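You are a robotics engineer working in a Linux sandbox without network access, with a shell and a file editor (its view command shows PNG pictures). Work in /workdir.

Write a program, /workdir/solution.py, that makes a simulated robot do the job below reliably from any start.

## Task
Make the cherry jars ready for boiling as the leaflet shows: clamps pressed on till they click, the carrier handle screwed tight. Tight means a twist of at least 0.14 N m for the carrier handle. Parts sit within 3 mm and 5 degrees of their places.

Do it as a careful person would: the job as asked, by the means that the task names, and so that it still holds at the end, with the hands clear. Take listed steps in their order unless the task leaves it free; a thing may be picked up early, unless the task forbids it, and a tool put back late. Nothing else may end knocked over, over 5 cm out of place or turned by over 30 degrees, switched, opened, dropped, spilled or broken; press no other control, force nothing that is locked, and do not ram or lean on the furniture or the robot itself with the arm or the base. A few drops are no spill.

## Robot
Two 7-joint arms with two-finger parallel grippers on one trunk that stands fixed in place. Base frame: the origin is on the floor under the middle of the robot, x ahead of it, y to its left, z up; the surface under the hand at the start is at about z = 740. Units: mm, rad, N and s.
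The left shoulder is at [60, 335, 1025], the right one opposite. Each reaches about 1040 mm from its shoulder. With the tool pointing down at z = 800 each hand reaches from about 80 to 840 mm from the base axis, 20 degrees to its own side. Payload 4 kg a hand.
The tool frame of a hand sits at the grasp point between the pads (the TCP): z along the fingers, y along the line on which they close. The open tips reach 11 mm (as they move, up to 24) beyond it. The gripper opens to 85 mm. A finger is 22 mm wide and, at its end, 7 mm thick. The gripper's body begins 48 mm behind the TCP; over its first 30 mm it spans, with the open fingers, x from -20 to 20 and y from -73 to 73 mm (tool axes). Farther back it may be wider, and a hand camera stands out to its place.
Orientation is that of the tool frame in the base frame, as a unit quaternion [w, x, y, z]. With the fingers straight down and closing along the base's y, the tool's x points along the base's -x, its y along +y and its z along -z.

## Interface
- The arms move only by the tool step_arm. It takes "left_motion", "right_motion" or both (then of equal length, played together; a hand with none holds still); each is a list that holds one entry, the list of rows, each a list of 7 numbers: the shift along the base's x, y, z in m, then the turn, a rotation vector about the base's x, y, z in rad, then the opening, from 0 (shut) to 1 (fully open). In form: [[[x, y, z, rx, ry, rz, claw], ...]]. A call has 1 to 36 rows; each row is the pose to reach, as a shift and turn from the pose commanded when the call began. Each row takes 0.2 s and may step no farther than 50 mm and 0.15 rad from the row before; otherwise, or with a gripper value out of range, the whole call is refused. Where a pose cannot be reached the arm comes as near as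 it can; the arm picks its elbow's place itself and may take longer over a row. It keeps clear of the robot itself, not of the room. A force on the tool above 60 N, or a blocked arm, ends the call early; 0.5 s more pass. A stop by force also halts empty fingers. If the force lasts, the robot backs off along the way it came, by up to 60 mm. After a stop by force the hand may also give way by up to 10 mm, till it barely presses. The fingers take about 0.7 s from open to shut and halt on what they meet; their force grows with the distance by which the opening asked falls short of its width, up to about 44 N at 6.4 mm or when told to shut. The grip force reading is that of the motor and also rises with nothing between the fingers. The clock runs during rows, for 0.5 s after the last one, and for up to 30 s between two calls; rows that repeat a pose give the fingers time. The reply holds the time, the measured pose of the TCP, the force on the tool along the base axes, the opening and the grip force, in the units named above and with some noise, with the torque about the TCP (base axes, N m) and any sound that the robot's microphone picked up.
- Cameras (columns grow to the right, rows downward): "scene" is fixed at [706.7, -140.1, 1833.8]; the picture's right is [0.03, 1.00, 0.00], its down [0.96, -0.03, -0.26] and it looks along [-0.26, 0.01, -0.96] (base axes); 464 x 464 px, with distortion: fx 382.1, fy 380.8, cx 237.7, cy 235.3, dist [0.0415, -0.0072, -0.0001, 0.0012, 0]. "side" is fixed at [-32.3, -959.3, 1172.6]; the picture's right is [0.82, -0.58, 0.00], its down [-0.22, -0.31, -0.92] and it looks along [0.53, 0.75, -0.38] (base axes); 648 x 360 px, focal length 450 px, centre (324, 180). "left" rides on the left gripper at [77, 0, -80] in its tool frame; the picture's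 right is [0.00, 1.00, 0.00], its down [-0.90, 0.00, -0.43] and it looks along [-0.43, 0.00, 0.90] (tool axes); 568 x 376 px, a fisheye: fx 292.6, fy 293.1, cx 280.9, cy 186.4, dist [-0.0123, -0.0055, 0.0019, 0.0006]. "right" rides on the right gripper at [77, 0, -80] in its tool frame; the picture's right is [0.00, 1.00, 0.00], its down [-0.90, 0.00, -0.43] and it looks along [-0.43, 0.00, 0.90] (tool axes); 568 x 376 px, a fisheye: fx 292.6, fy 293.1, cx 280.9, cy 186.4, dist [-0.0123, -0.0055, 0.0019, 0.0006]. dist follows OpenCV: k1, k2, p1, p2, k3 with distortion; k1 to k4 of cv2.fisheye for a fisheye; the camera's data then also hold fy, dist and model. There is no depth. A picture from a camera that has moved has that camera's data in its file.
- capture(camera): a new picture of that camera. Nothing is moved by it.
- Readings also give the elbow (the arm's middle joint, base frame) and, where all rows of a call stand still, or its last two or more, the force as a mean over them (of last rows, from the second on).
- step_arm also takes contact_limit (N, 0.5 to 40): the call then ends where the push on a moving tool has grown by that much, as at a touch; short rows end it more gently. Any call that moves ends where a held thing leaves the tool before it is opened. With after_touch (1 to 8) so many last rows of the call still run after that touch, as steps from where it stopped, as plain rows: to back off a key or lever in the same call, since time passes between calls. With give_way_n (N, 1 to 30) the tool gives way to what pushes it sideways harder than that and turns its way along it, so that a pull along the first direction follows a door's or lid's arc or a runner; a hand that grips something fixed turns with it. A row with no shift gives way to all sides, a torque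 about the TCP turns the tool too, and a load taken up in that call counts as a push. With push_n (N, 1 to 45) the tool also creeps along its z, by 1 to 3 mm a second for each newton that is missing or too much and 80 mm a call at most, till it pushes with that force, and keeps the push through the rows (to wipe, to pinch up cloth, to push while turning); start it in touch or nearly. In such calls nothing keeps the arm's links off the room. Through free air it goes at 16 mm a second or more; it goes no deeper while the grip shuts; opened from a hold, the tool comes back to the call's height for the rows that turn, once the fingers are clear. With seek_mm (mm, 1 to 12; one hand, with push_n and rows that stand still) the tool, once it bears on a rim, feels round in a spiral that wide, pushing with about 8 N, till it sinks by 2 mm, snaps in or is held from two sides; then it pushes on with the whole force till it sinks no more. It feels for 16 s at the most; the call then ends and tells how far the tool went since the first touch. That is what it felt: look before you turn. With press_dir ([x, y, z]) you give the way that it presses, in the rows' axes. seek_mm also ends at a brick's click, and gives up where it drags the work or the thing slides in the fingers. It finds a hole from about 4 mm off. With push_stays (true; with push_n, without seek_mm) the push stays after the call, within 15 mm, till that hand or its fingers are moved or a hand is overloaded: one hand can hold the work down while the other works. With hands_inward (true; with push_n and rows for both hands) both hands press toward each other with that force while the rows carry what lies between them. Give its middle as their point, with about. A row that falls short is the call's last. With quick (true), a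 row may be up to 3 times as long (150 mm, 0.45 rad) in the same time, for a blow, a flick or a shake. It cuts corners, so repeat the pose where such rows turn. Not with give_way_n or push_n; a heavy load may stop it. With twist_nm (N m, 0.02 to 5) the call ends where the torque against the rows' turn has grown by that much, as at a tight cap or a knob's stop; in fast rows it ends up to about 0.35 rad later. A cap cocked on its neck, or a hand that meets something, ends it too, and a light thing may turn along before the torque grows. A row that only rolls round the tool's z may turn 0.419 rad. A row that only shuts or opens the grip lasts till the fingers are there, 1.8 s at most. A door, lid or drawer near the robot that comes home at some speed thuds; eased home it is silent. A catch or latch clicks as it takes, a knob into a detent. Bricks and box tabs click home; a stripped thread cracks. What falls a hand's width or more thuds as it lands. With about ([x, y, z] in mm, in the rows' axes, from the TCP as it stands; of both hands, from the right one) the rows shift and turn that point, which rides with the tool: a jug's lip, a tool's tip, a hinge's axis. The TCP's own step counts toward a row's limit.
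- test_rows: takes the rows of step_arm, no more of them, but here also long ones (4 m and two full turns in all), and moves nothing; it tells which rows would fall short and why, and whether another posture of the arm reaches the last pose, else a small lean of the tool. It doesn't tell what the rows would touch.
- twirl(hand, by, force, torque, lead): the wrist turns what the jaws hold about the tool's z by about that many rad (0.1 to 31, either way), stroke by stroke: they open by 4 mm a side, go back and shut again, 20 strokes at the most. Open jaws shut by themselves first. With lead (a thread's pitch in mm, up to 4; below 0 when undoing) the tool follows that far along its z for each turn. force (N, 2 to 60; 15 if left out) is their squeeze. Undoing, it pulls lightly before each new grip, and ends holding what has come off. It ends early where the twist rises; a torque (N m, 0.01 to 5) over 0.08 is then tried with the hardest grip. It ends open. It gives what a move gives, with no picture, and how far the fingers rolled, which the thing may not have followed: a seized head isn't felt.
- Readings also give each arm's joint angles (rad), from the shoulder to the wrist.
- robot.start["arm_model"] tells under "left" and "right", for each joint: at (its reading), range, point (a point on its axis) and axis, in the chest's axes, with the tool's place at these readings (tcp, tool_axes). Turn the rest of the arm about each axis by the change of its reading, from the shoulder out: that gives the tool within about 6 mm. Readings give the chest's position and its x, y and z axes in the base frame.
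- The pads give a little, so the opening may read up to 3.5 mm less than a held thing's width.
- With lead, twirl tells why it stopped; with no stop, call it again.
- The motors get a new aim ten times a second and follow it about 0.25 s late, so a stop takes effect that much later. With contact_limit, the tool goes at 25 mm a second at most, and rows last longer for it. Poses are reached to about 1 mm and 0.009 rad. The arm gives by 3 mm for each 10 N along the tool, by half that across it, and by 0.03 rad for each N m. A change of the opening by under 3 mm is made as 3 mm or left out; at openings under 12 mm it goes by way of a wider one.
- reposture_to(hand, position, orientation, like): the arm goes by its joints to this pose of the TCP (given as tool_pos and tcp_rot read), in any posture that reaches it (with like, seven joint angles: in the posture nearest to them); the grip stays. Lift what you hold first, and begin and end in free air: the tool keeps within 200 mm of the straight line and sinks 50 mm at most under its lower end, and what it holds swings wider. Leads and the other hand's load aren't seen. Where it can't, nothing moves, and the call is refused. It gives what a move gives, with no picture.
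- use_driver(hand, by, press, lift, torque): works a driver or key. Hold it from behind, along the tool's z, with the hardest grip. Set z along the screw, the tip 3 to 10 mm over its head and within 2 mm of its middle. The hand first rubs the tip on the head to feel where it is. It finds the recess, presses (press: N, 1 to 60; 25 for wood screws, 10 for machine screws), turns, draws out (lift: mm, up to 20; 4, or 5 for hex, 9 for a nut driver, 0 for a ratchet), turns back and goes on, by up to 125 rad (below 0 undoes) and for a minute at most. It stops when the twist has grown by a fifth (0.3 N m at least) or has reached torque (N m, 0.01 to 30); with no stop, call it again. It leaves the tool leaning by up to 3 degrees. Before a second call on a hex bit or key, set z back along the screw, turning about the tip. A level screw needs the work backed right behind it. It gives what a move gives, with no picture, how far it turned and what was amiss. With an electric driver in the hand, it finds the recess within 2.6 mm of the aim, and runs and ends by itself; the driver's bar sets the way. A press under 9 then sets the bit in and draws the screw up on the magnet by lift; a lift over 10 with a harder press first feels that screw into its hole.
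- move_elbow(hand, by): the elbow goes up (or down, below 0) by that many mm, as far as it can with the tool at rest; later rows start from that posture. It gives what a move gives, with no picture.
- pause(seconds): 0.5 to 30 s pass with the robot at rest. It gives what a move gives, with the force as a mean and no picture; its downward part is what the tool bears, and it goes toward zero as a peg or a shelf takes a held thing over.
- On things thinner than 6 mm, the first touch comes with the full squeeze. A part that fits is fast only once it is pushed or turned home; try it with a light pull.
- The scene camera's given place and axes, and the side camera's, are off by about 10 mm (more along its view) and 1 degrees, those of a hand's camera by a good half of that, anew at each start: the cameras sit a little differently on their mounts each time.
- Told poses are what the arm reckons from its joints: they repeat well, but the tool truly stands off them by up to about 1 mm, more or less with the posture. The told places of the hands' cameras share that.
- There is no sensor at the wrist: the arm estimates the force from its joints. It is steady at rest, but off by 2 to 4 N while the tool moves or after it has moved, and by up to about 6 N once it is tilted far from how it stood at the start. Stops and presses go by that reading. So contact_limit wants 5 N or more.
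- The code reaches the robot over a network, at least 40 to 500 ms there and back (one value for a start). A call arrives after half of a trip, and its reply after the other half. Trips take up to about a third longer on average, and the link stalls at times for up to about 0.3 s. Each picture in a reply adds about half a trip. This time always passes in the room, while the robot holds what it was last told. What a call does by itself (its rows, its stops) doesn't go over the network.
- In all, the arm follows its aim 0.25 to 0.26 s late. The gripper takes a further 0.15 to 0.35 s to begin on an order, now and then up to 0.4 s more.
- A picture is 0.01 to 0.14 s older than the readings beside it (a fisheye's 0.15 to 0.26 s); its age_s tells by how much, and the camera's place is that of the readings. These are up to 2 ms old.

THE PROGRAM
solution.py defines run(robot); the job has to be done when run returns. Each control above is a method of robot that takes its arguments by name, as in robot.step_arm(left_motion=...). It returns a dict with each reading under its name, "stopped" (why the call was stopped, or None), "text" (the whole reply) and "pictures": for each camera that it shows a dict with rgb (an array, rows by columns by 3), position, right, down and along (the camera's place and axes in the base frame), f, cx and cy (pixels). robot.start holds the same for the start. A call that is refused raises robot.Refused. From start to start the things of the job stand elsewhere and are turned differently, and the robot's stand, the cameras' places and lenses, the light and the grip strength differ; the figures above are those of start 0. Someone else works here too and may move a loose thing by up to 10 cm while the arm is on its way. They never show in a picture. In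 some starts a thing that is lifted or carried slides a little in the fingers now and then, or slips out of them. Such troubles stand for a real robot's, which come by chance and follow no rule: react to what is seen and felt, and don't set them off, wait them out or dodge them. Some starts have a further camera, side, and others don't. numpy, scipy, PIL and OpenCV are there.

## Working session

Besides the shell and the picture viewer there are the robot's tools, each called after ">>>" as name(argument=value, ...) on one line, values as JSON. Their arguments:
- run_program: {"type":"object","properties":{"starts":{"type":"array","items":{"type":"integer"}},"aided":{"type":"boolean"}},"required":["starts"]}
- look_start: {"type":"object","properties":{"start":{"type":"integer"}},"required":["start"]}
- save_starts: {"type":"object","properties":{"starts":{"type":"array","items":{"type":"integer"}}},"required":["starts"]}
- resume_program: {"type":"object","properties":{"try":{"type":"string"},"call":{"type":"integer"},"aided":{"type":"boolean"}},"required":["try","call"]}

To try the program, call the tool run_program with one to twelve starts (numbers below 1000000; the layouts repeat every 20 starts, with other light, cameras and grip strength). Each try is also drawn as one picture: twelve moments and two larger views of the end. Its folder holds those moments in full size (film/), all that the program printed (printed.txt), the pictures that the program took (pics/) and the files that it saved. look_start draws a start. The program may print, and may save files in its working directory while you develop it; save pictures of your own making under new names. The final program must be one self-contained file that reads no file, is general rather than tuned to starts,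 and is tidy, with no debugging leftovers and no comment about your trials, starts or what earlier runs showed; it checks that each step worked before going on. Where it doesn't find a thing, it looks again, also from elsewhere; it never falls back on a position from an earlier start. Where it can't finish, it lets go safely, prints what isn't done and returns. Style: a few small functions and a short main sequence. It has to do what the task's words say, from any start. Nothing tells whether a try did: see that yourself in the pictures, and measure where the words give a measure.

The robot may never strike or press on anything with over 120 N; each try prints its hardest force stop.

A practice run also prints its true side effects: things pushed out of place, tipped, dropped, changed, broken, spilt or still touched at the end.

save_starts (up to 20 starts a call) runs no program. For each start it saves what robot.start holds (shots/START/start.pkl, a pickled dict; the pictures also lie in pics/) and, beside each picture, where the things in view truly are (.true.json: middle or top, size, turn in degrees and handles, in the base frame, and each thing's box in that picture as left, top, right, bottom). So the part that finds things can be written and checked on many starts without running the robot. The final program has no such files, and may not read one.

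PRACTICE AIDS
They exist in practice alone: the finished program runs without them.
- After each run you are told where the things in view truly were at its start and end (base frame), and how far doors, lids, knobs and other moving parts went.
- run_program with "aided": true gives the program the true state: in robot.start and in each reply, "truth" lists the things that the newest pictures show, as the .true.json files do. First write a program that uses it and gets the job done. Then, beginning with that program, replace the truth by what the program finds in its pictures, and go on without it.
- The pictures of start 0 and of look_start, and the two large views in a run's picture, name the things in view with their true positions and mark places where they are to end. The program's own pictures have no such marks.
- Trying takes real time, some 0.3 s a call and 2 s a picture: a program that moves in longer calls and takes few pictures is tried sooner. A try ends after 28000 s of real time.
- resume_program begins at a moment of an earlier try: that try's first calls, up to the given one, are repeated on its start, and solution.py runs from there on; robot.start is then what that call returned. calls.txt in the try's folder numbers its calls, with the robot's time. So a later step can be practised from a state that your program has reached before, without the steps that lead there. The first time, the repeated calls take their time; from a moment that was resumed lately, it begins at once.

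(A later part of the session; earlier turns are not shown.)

View /workdir/v/sc0.png

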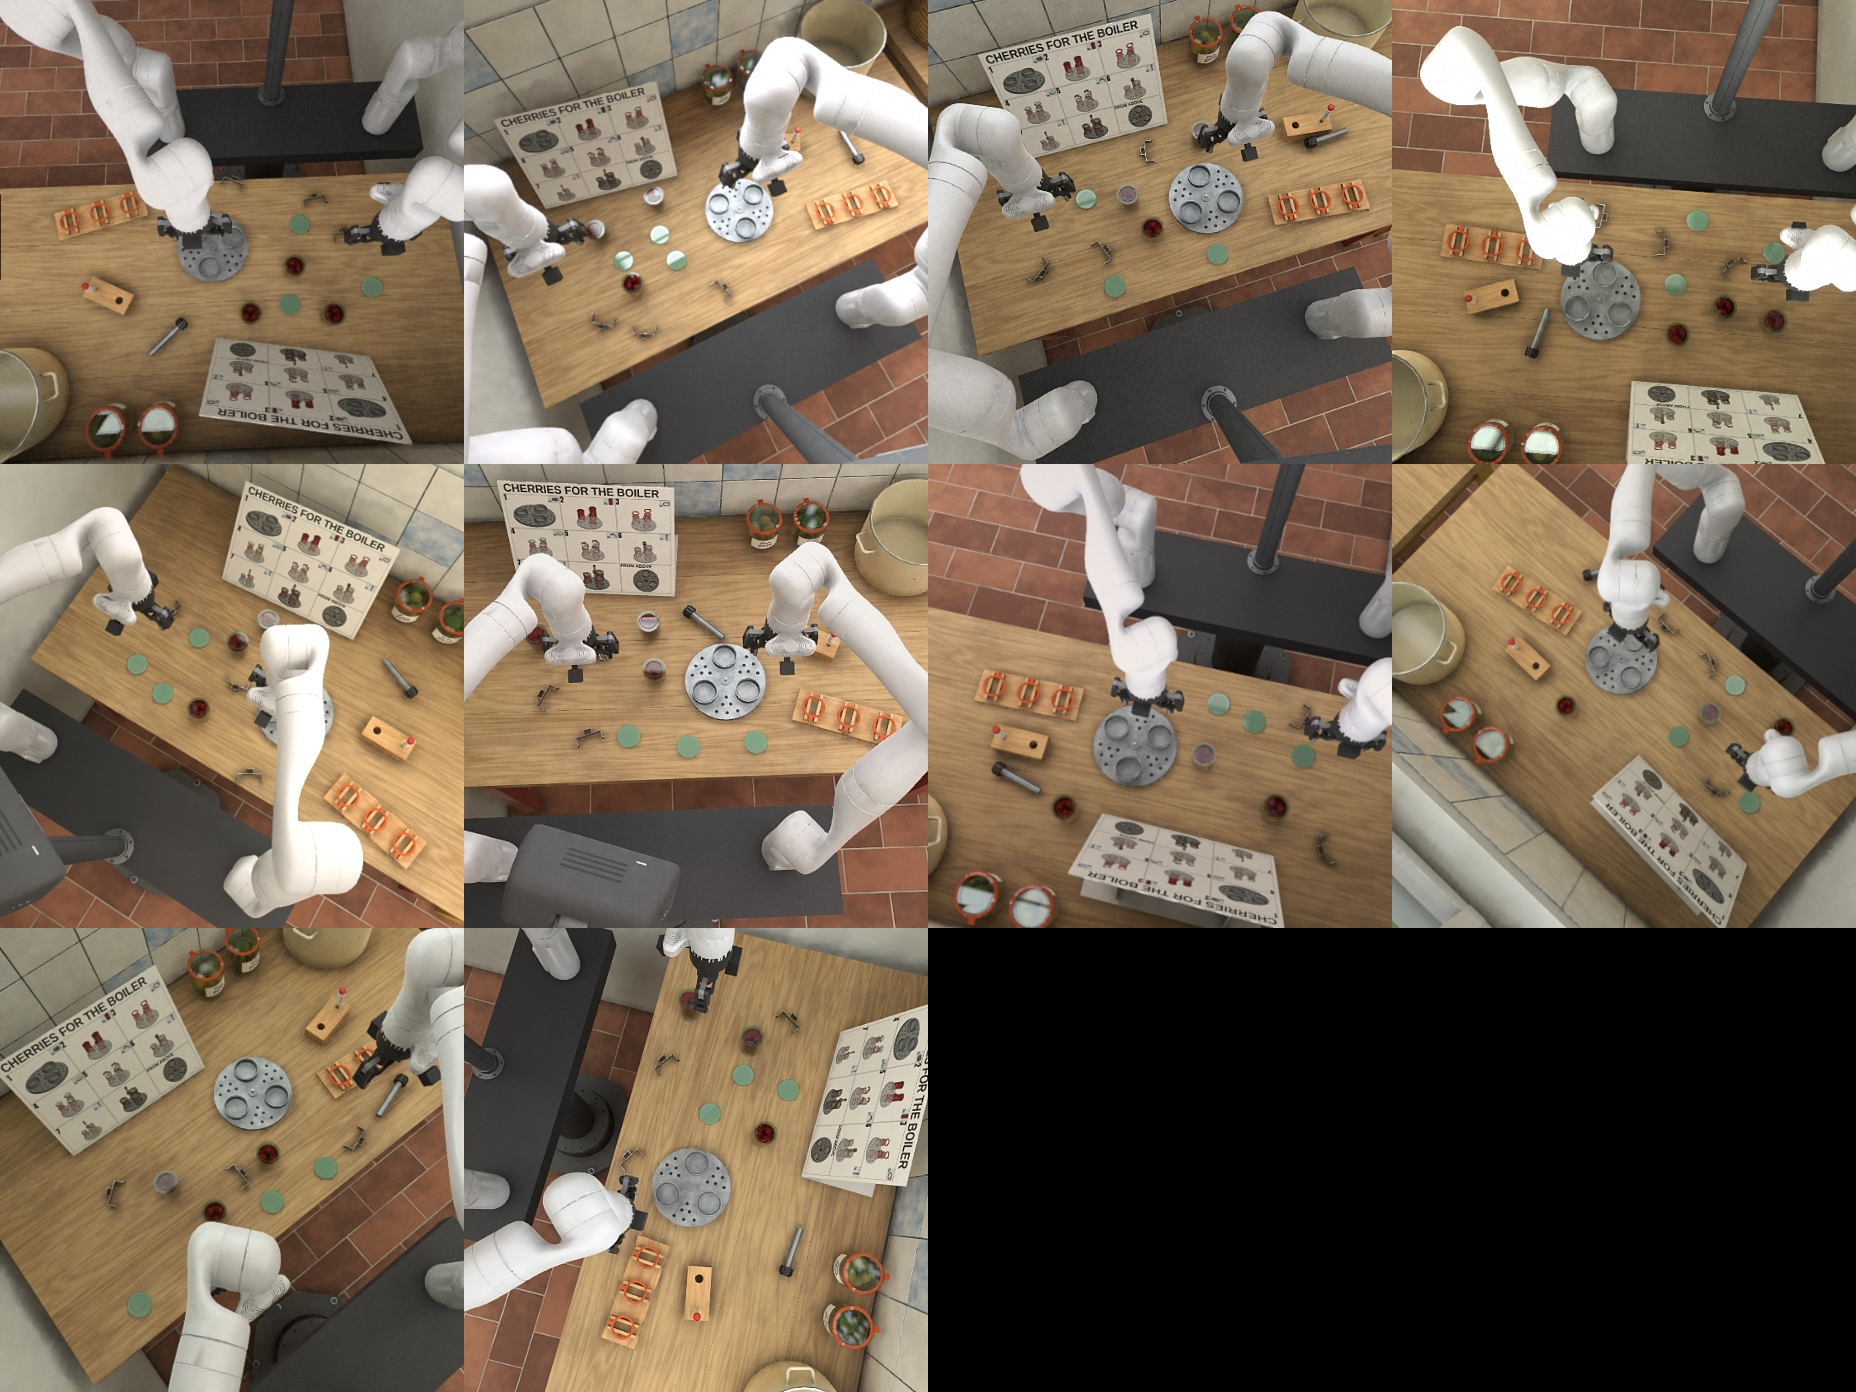

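View /workdir/v/sc1.png

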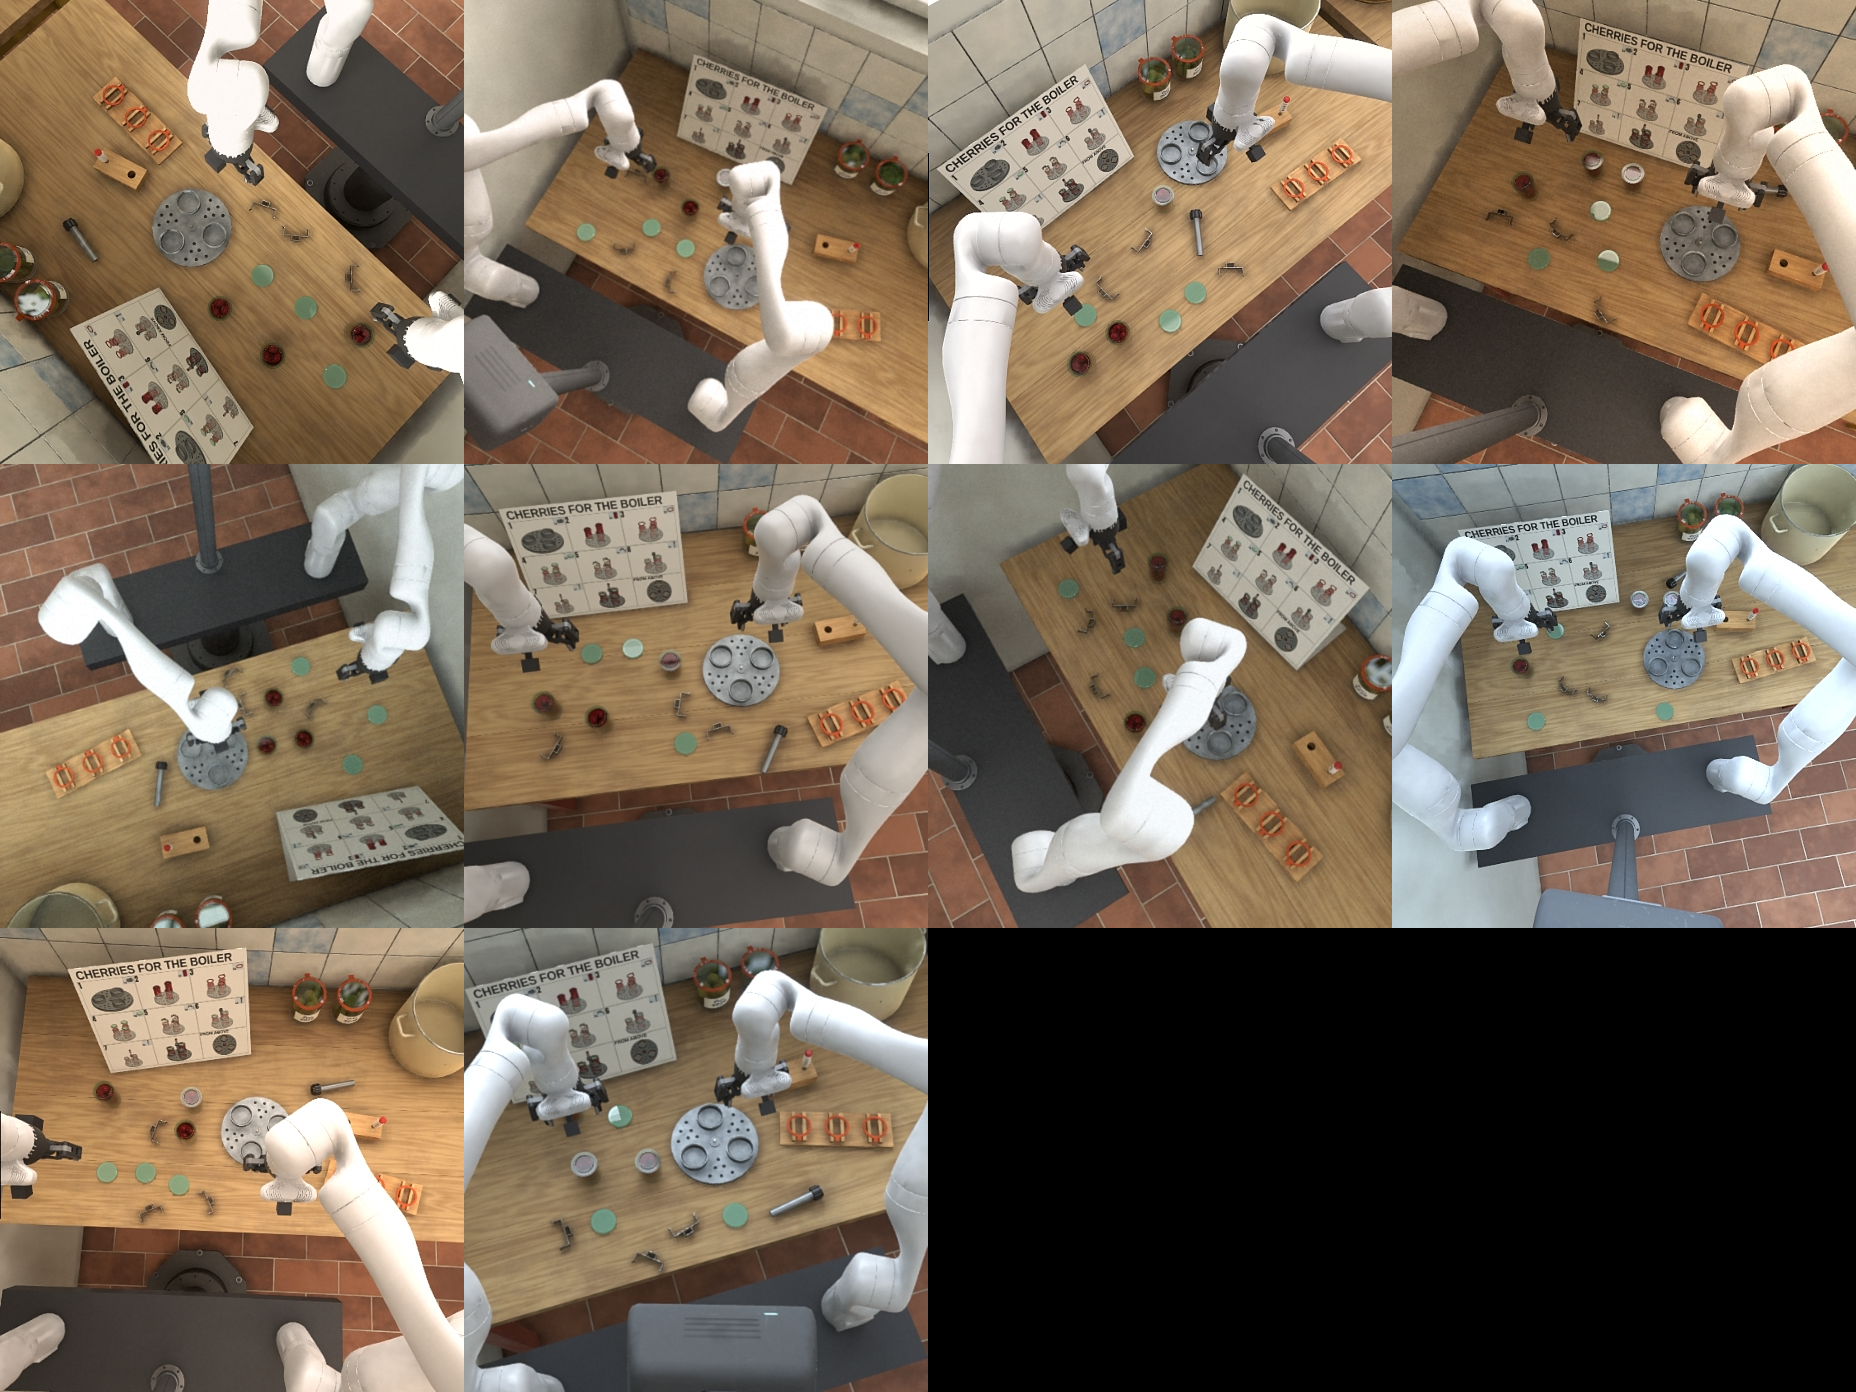

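```bash
cd /workdir; cat > base.py <<'E'
import numpy as np, cv2
from scipy.spatial.transform import Rotation as Rot
DOWN=np.diag([-1.,1,-1])
def rz(a): return Rot.from_rotvec([0,0,a]).as_matrix()
def ry(a): return Rot.from_rotvec([0,a,0]).as_matrix()
def rx(a): return Rot.from_rotvec([a,0,0]).as_matrix()
def unit(v):
    v=np.asarray(v,float); return v/np.linalg.norm(v)
CAMP=np.array([77,0,-80.]); CAMA=unit([-0.43,0,0.9028])
class Arm:
    def __init__(s,robot,side):
        s.robot,s.side=robot,side; s.read(robot.start); s.claw=min(1,s.width/85)
    def read(s,r):
        s.r=r; s.p=np.array(r[s.side+'_tool_pos'],float); w,x,y,z=r[s.side+'_tcp_rot']
        s.R=Rot.from_quat([x,y,z,w]).as_matrix(); s.width=r[s.side+'_width']; s.f=np.array(r[s.side+'_force']); s.q=np.array(r[s.side+'_joint angles']); return r
    def go(s,p=None,R=None,claw=None,v=40,w=0.13,hold=0,**kw):
        p=s.p if p is None else np.array(p,float); R=s.R if R is None else R
        if claw is not None: s.claw=claw
        while True:
            d=p-s.p; rv=Rot.from_matrix(R@s.R.T).as_rotvec()
            n=int(max(1,np.ceil(np.linalg.norm(d)/v),np.ceil(np.linalg.norm(rv)/w)))
            rows=[[*(d*k/n/1000),*(rv*k/n),s.claw] for k in range(1,n+1)]
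            rows+= [rows[-1]]*hold
            r=s.read(s.robot.step_arm(**{s.side+'_motion':[[list(map(float,x)) for x in rows[:36]]]},**kw))
            if len(rows)<=36 or r['stopped']: break
        if r['stopped']: print('STOP',r['stopped'])
        return r
    def cam_at(s,target,dist,R):
        return s.go(np.array(target)-R@(CAMP+CAMA*dist),R)
    def pic(s):
        return s.robot.capture(camera=s.side)['pictures'][s.side]
E
cat > main.py <<'E'
def run(robot):
    import os; print(os.getcwd(), os.listdir('.'), os.path.exists('/workdir/base.py'))
    L,Rr=Arm(robot,'left'),Arm(robot,'right')
    print(robot.start['truth'])
    r=L.go([400,450,1050]); print(r['text'], list(r['pictures']))
    c=np.array([825,-9,873.]); R=rz(np.radians(-9))@ry(np.radians(-38))@DOWN
    u=rz(np.radians(-9))@np.array([0,1,0.]); up=rz(np.radians(-9))@np.array([0.45,0,0.89])
    Rr.cam_at(c-up*20,300,R); Rr.pic()
    for b in (70,-20,-110):
        for a in (135,0,-135):
            Rr.cam_at(c+u*a+up*b,165,R); Rr.pic(); print(Rr.p)
E
cat base.py main.py > solution.py
```

```text
(no output)
```

>>> run_program(starts=[0], aided=true)

```text
start 0: the program ran to its end; ended at 34 s after 21 calls; force stops 0; side effects: none; picture: runs/004_start0/film.png
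truly, at the start (base frame, mm): jar carrier middle [454.0, -205.0, 754.0], turned 21.0 degrees; cherry jar middle [532.0, 22.0, 781.0], turned 64.0 degrees; rubber ring middle [310.0, -451.0, 763.0], turned -75.0 degrees; glass lid middle [590.0, 245.0, 745.0], turned -19.0 degrees; cherry jar middle [654.0, -105.0, 781.0], turned 173.0 degrees; rubber ring middle [333.0, -538.0, 763.0], turned -75.0 degrees; glass lid middle [631.0, 8.0, 745.0], turned -151.0 degrees; cherry jar middle [664.0, 116.0, 781.0], turned -96.0 degrees; rubber ring middle [356.0, -625.0, 763.0], turned -75.0 degrees; glass lid middle [395.0, 57.0, 745.0], turned -76.0 degrees; thermometer middle [569.0, -533.0, 798.0], turned -116.0 degrees; spring clamp middle [252.0, -136.0, 747.0], turned -115.0 degrees; spring clamp middle [319.0, 108.0, 747.0], turned -79.0 degrees; spring clamp middle [430.0, 187.0, 747.0], turned -78.0 degrees; carrier handle middle [706.0, -334.0, 754.0], turned 28.0 degrees; leaflet middle [840.0, -9.0, 873.0], turned -99.0 degrees
truly, at the end (base frame, mm): jar carrier middle [454.0, -205.0, 754.0], turned 21.0 degrees; cherry jar middle [532.0, 22.0, 781.0], turned 64.0 degrees; rubber ring middle [310.0, -451.0, 763.0], turned -75.0 degrees; glass lid middle [590.0, 245.0, 745.0], turned -19.0 degrees; cherry jar middle [654.0, -105.0, 781.0], turned 173.0 degrees; rubber ring middle [333.0, -538.0, 763.0], turned -75.0 degrees; glass lid middle [631.0, 8.0, 745.0], turned -151.0 degrees; cherry jar middle [664.0, 116.0, 781.0], turned -96.0 degrees; rubber ring middle [356.0, -625.0, 763.0], turned -75.0 degrees; glass lid middle [395.0, 57.0, 745.0], turned -76.0 degrees; thermometer middle [569.0, -533.0, 798.0], turned -116.0 degrees; spring clamp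 middle [252.0, -136.0, 747.0], turned -115.0 degrees; spring clamp middle [319.0, 108.0, 747.0], turned -79.0 degrees; spring clamp middle [430.0, 187.0, 747.0], turned -78.0 degrees; carrier handle middle [706.0, -334.0, 754.0], turned 28.0 degrees; leaflet middle [840.0, -9.0, 873.0], turned -99.0 degrees
', 'centre': [333.0, -538.0, 763.0], 'size': [58.0, 67.0, 2.0], 'yaw': -75.0, 'tilt': 0, 'foot_top_z': [762.0, 764.0]}, {'name': 'glass lid', 'centre': [631.0, 8.0, 745.0], 'size': [58.0, 58.0, 11.0], 'yaw': -151.0, 'tilt': 0, 'foot_top_z': [740.0, 751.0]}, {'name': 'cherry jar', 'centre': [664.0, 116.0, 781.0], 'size': [60.0, 60.0, 83.0], 'yaw': -96.0, 'tilt': 0, 'foot_top_z': [740.0, 823.0]}, {'name': 'rubber ring', 'centre': [356.0, -625.0, 763.0], 'size': [58.0, 67.0, 2.0], 'yaw': -75.0, 'tilt': 0, 'foot_top_z': [762.0, 764.0]}, {'name': 'glass lid', 'centre': [395.0, 57.0, 745.0], 'size': [58.0, 58.0, 11.0], 'yaw': -76.0, 'tilt': 0, 'foot_top_z': [740.0, 751.0]}, {'name': 'thermometer', 'centre': [569.0, -533.0, 798.0], 'size': [18.0, 18.0, 106.0], 'yaw': -116.0, 'tilt': 0, 'foot_top_z': [745.0, 851.0]}, {'name': 'spring clamp', 'centre': [252.0, -136.0, 747.0], 'size': [71.0, 14.0, 37.0], 'yaw': -115.0, 'tilt': 90, 'foot_top_z': [740.0, 754.0]}, {'name': 'spring clamp', 'centre': [319.0, 108.0, 747.0], 'size': [71.0, 14.0, 37.0], 'yaw': -79.0, 'tilt': 90, 'foot_top_z': [740.0, 754.0]}, {'name': 'spring clamp', 'centre': [430.0, 187.0, 747.0], 'size': [71.0, 14.0, 37.0], 'yaw': -78.0, 'tilt': 90, 'foot_top_z': [740.0, 754.0]}, {'name': 'carrier handle', 'centre': [706.0, -334.0, 754.0], 'size': [34.0, 34.0, 128.0], 'yaw': 28.0, 'tilt': 85, 'foot_top_z': [727.0, 780.0]}, {'name': 'leaflet', 'centre': [840.0, -9.0, 873.0], 'size': [420.0, 193.0, 265.0], 'yaw': -99.0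, 'tilt': 0, 'foot_top_z': [740.0, 1005.0]}]
time: 2.7
left_tool_pos: [399.6, 450.3, 1050.2]
left_tcp_rot: [0.0, -0.001, 1.0, -0.001]
left_force: [-0.7, -1.0, -0.2]
left_ft_torque: [0.08, -0.22, -0.12]
left_width: 85.1
left_gripper_force: 0.0
left_joint angles: [-1.297, 0.391, -1.319, 1.672, 0.382, 1.382, 3.063]
left_elbow: [92.1, 481.0, 1416.1]
right_tool_pos: [498.2, -216.0, 1059.2]
right_tcp_rot: [0.0, 0.001, 1.0, 0.001]
right_force: [0.6, 0.0, 0.5]
right_ft_torque: [0.04, 0.1, -0.01]
right_width: 85.1
right_gripper_force: 0.0
right_joint angles: [-0.307, 0.489, -0.915, 1.37, 0.382, 1.466, 2.552]
right_elbow: [241.0, -396.0, 1399.0]
left joints allow a turn about the tool's z of: [0.698, -6.283]
chest position: [0.1, -0.0, 1024.8]
chest axes: [[1.0, 0.0001, 0.0], [-0.0001, 1.0, 0.0], [0.0, 0.0, 1.0]] []
[790.2  94.7 986.8]
[818.4  -7.6 993.6]
[ 797.7 -142.5  993.8]
[799.2 108.4 919.4]
[779.4   0.  912.6]
[ 757.7 -136.1  914. ]
[760.3 136.7 833.8]
[738.7   5.3 832.3]
[ 716.9 -127.9  834.4]
```

```bash
cd /workdir; ls runs/004_start0 runs/004_start0/pics; head -c 400 runs/004_start0/printed.txt; cat runs/004_start0/calls.txt | cut -c1-200 | head; cat > mont.py <<'E'
import sys,cv2,numpy as np
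out,cols,scale=sys.argv[1],int(sys.argv[2]),float(sys.argv[3])
ims=[cv2.imread(f) for f in sys.argv[4:]]
h,w=ims[0].shape[:2]; h=int(h*scale); w=int(w*scale)
ims=[cv2.resize(i,(w,h),interpolation=cv2.INTER_CUBIC if scale>1 else cv2.INTER_AREA) for i in ims]
while len(ims)%cols: ims.append(np.zeros_like(ims[0]))
cv2.imwrite(out,np.vstack([np.hstack(ims[r:r+cols]) for r in range(0,len(ims),cols)]))
E
python3 mont.py v/a.png 3 1 $(ls runs/004_start0/pics/*right.png | tail -9)
```

```text
runs/004_start0:
calls.txt
film
film.png
pics
printed.txt
solution.py

runs/004_start0/pics:
000_left.json
000_left.png
000_right.json
000_right.png
000_scene.json
000_scene.png
000_side.json
000_side.png
004_right.json
004_right.png
006_right.json
006_right.png
009_right.json
009_right.png
011_right.json
011_right.png
014_right.json
014_right.png
016_right.json
016_right.png
019_right.json
019_right.png
021_right.json
021_right.png
024_right.json
024_right.png
026_right.json
026_right.png
/workdir/runs/004_start0 ['.link', 'solution.py', 'printed.txt', 'pics'] True
[{'name': 'jar carrier', 'centre': [454.0, -205.0, 754.0], 'size': [210.0, 210.0, 28.0], 'yaw': 21.0, 'tilt': 0, 'foot_top_z': [740.0, 768.0]}, {'name': 'cherry jar', 'centre': [532.0, 22.0, 781.0], 'size': [60.0, 60.0, 83.0], 'yaw': 64.0, 'tilt': 0, 'foot_top_z': [740.0, 823.0]}, {'name': 'rubber ring', 'centre': [310.01 2.7 s step_arm
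2 5.2 s step_arm
3 5.6 s capture
4 8.6 s step_arm
5 9.0 s capture
6 10.9 s step_arm
7 11.4 s capture
8 13.4 s step_arm
9 13.8 s capture
10 17.1 s step_arm
```

View /workdir/v/a.png

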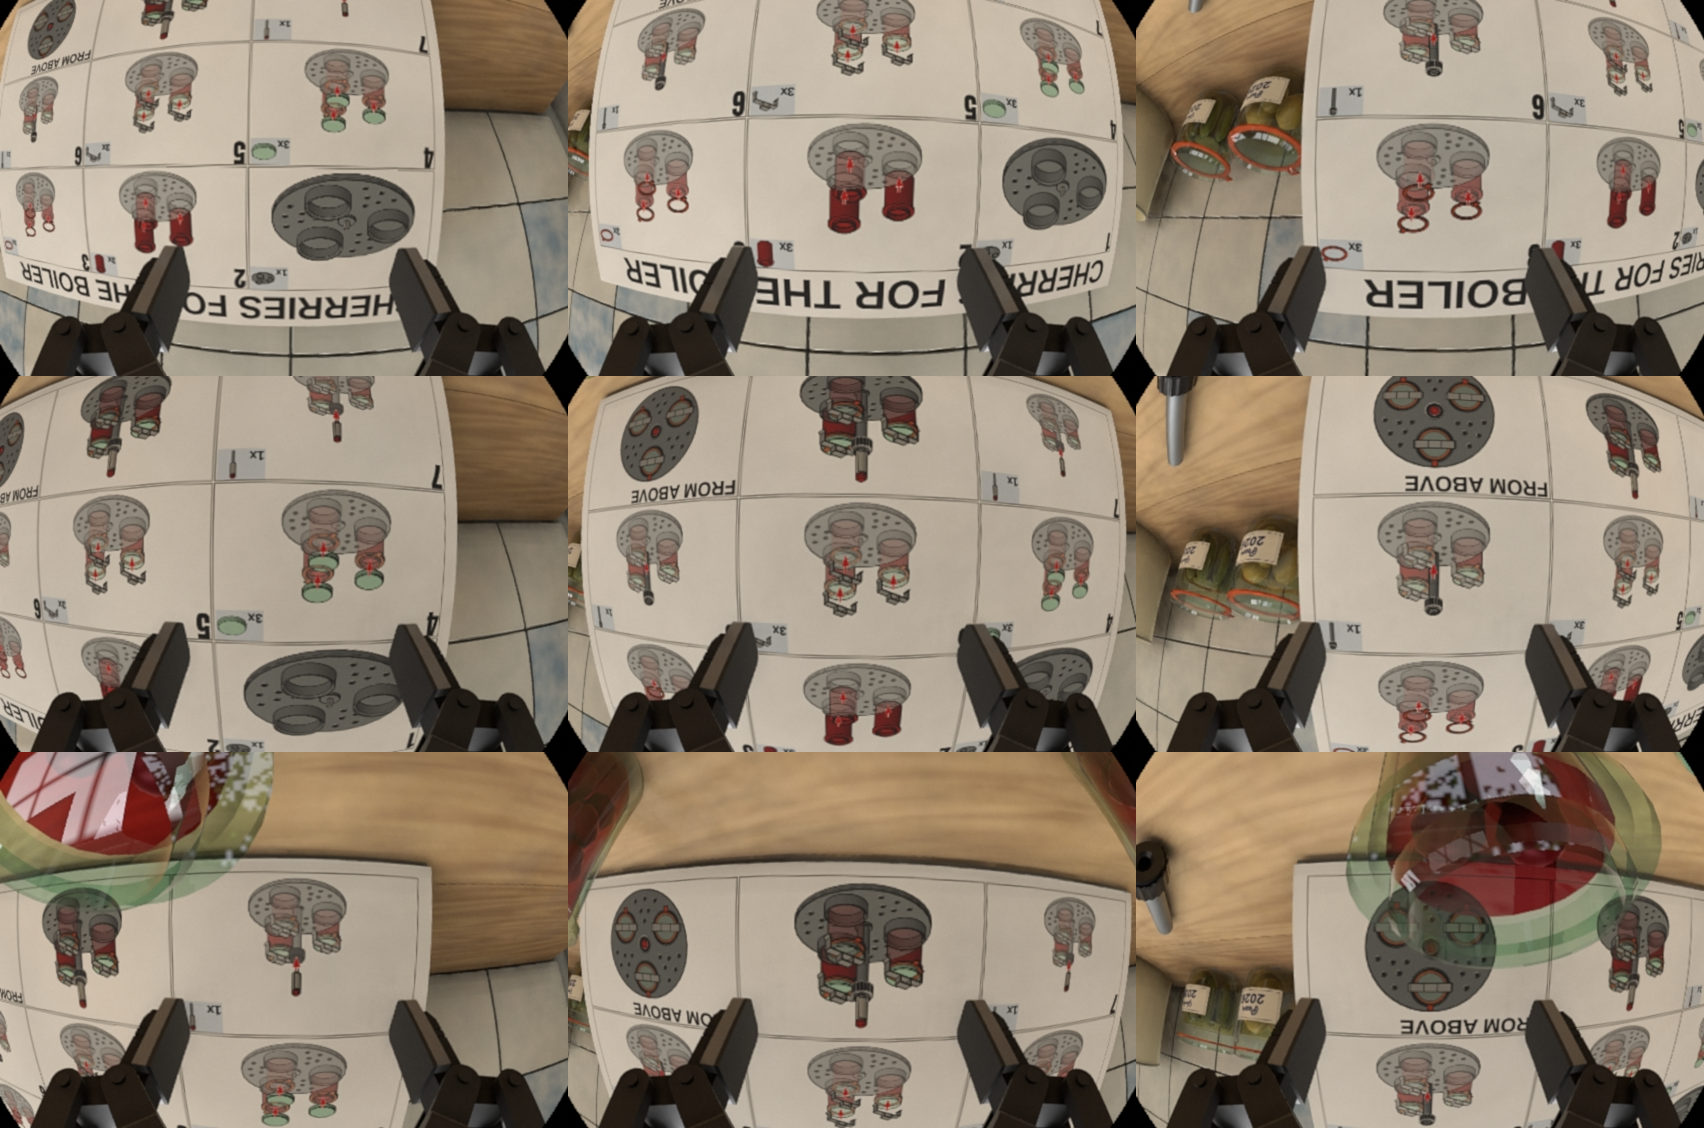

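```bash
cd /workdir; python3 -c "
import cv2,numpy as np
def c(n,x,y,w=85):
    i=cv2.imread(f'runs/004_start0/pics/{n:03d}_right.png'); i=cv2.copyMakeBorder(i,100,100,100,100,0)
    return cv2.resize(i[y+100-w:y+100+w,x+100-w:x+100+w][::-1,::-1],(510,510),interpolation=cv2.INTER_CUBIC)
cv2.imwrite('v/a.png',np.vstack([np.hstack([c(11,295,180),c(14,335,170),c(16,290,180)]),np.hstack([c(19,298,180),c(24,295,205),c(19,298,45)])]))
"
```

```text
(no output)
```

View /workdir/v/a.png

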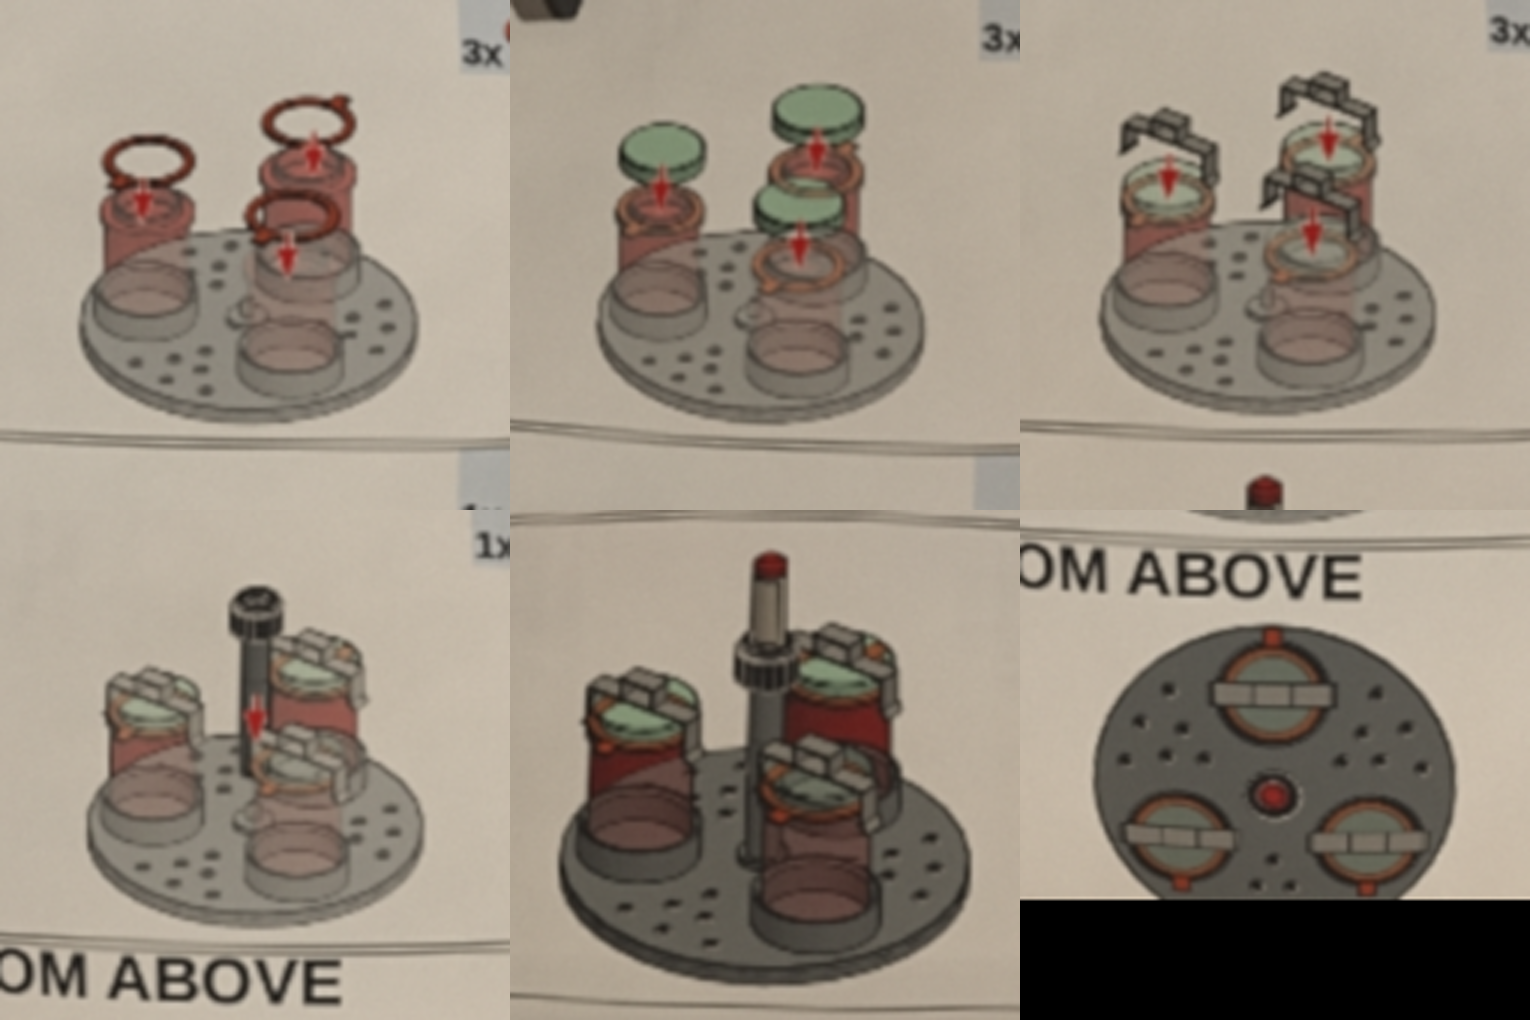

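```bash
cd /workdir; cat > main.py <<'E'
def run(robot):
    L,Rr=Arm(robot,'left'),Arm(robot,'right')
    def view(a,t,d,yaw,pitch):
        R=rz(np.radians(yaw))@ry(np.radians(-pitch))@DOWN
        p=np.array(t)-R@(CAMP+CAMA*d)
        a.go([a.p[0],a.p[1],max(a.p[2],930)]); a.go([p[0],p[1],max(p[2],930)],R); a.go(p,R); a.pic(); print(t,a.p,p)
    view(L,[430,187,747],130,12,-25)
    view(L,[430,187,747],130,12,20)
    view(L,[430,187,747],130,-78,15)
    view(L,[395,57,747],130,0,-25)
    view(L,[395,57,747],140,-30,35)
    view(L,[532,22,815],130,0,-25)
    view(L,[532,22,800],150,-30,45)
    L.go([400,450,1050],DOWN)
    view(Rr,[333,-538,763],130,15,-25)
    view(Rr,[333,-538,763],130,15,30)
    view(Rr,[310,-451,763],130,-60,30)
    view(Rr,[454,-205,760],220,0,-25)
    view(Rr,[454,-205,760],150,20,25)
    view(Rr,[706,-334,754],150,0,-25)
    view(Rr,[670,-380,754],150,45,30)
    view(Rr,[730,-300,754],150,-30,25)
    view(Rr,[569,-533,810],170,-40,35)
    view(Rr,[585,-500,790],190,-20,-20)
E
cat base.py main.py > solution.py
```

```text
(no output)
```

>>> run_program(starts=[0])

```text
start 0: the program ran to its end; ended at 122 s after 69 calls; force stops 0; side effects: none; picture: runs/005_start0/film.png
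truly, at the start (base frame, mm): jar carrier middle [454.0, -205.0, 754.0], turned 21.0 degrees; cherry jar middle [532.0, 22.0, 781.0], turned 64.0 degrees; rubber ring middle [310.0, -451.0, 763.0], turned -75.0 degrees; glass lid middle [590.0, 245.0, 745.0], turned -19.0 degrees; cherry jar middle [654.0, -105.0, 781.0], turned 173.0 degrees; rubber ring middle [333.0, -538.0, 763.0], turned -75.0 degrees; glass lid middle [631.0, 8.0, 745.0], turned -151.0 degrees; cherry jar middle [664.0, 116.0, 781.0], turned -96.0 degrees; rubber ring middle [356.0, -625.0, 763.0], turned -75.0 degrees; glass lid middle [395.0, 57.0, 745.0], turned -76.0 degrees; thermometer middle [569.0, -533.0, 798.0], turned -116.0 degrees; spring clamp middle [252.0, -136.0, 747.0], turned -115.0 degrees; spring clamp middle [319.0, 108.0, 747.0], turned -79.0 degrees; spring clamp middle [430.0, 187.0, 747.0], turned -78.0 degrees; carrier handle middle [706.0, -334.0, 754.0], turned 28.0 degrees; leaflet middle [840.0, -9.0, 873.0], turned -99.0 degrees
truly, at the end (base frame, mm): jar carrier middle [454.0, -205.0, 754.0], turned 21.0 degrees; cherry jar middle [532.0, 22.0, 781.0], turned 64.0 degrees; rubber ring middle [310.0, -451.0, 763.0], turned -75.0 degrees; glass lid middle [590.0, 245.0, 745.0], turned -19.0 degrees; cherry jar middle [654.0, -105.0, 781.0], turned 173.0 degrees; rubber ring middle [333.0, -538.0, 763.0], turned -75.0 degrees; glass lid middle [631.0, 8.0, 745.0], turned -151.0 degrees; cherry jar middle [664.0, 116.0, 781.0], turned -96.0 degrees; rubber ring middle [356.0, -625.0, 763.0], turned -75.0 degrees; glass lid middle [395.0, 57.0, 745.0], turned -76.0 degrees; thermometer middle [569.0, -533.0, 798.0], turned -116.0 degrees; spring clamp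 middle [252.0, -136.0, 747.0], turned -115.0 degrees; spring clamp middle [319.0, 108.0, 747.0], turned -79.0 degrees; spring clamp middle [430.0, 187.0, 747.0], turned -78.0 degrees; carrier handle middle [706.0, -334.0, 754.0], turned 28.0 degrees; holder block middle [586.0, -497.0, 757.0], turned -116.0 degrees
[430, 187, 747] [464.  194.7 771.3] [464.15082557 194.25898206 771.94942916]
[430, 187, 747] [436.2 189.1 788.7] [436.89188787 188.46491599 789.32967784]
STOP stopped in row 12 (left hand): the arm was blocked (upper arm on something outside); the commanded pose is now the measured one
STOP stopped in row 2 (left hand): the arm was blocked; the commanded pose is now the measured one
[430, 187, 747] [433.  170.3 912.4] [432.22638484 176.52568283 788.55451376]
STOP stopped in row 1 (left hand): the arm was blocked (upper arm on something outside); the commanded pose is now the measured one
[395, 57, 747] [430.2  56.8 771.7] [429.91377533  57.         771.94942916]
[395, 57, 747] [385.7  64.1 793.7] [383.87089756  63.42539029 794.63998549]
[532, 22, 815] [568.9  21.1 840.3] [566.91377533  22.         839.94942916]
[532, 22, 800] [505.9  37.6 847.4] [505.71378208  37.17635499 848.02800049]
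STOP stopped in row 10 (left hand): the arm was blocked; the commanded pose is now the measured one
[333, -538, 763] [ 366.9 -528.8  788.4] [ 366.72411728 -528.96365001  787.94942916]
[333, -538, 763] [ 332.7 -537.3  805.6] [ 332.6023698  -538.10654469  805.9100951 ]
[310, -451, 763] [ 322.2 -493.5  929.8] [ 309.79417146 -450.64349452  805.9100951 ]
[454, -205, 760] [ 488.5 -204.8  876.2] [ 488.17822379 -205.          874.94642336]
[454, -205, 760] [ 442.4 -209.4  815.8] [ 442.63378441 -209.13696415  815.51279587]
[706, -334, 754] [ 682.5 -310.9  923.3] [ 740.75031943 -334.          798.94876121]
[670, -380, 754] [ 664.4 -371.   925. ] [ 658.05844768 -391.94155232  808.24734547]
[730, -300, 754] [ 719.7 -294.3  809.3] [ 719.52483905 -293.95216301  809.51279587]
[569, -533, 810] [ 538.7 -508.5  872.5] [ 539.16006634 -507.96132267  872.42714908]
[585, -500, 790] [ 610.8 -508.7  876.6] [ 610.26716957 -509.19649763  877.62437235]
```

```bash
cd /workdir; ls runs/005_start0/film; python3 mont.py v/a.png 3 1 $(ls runs/005_start0/pics/*left.png | tail -7 | sed 3d); python3 mont.py v/b.png 3 1 $(ls runs/005_start0/pics/*right.png | tail -10 | sed 3d)
```

```text
00_0s.png
01_14s.png
02_25s.png
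03_32s.png
04_44s.png
05_57s.png
06_70s.png
07_82s.png
08_95s.png
09_100s.png
10_113s.png
11_122s.png
```

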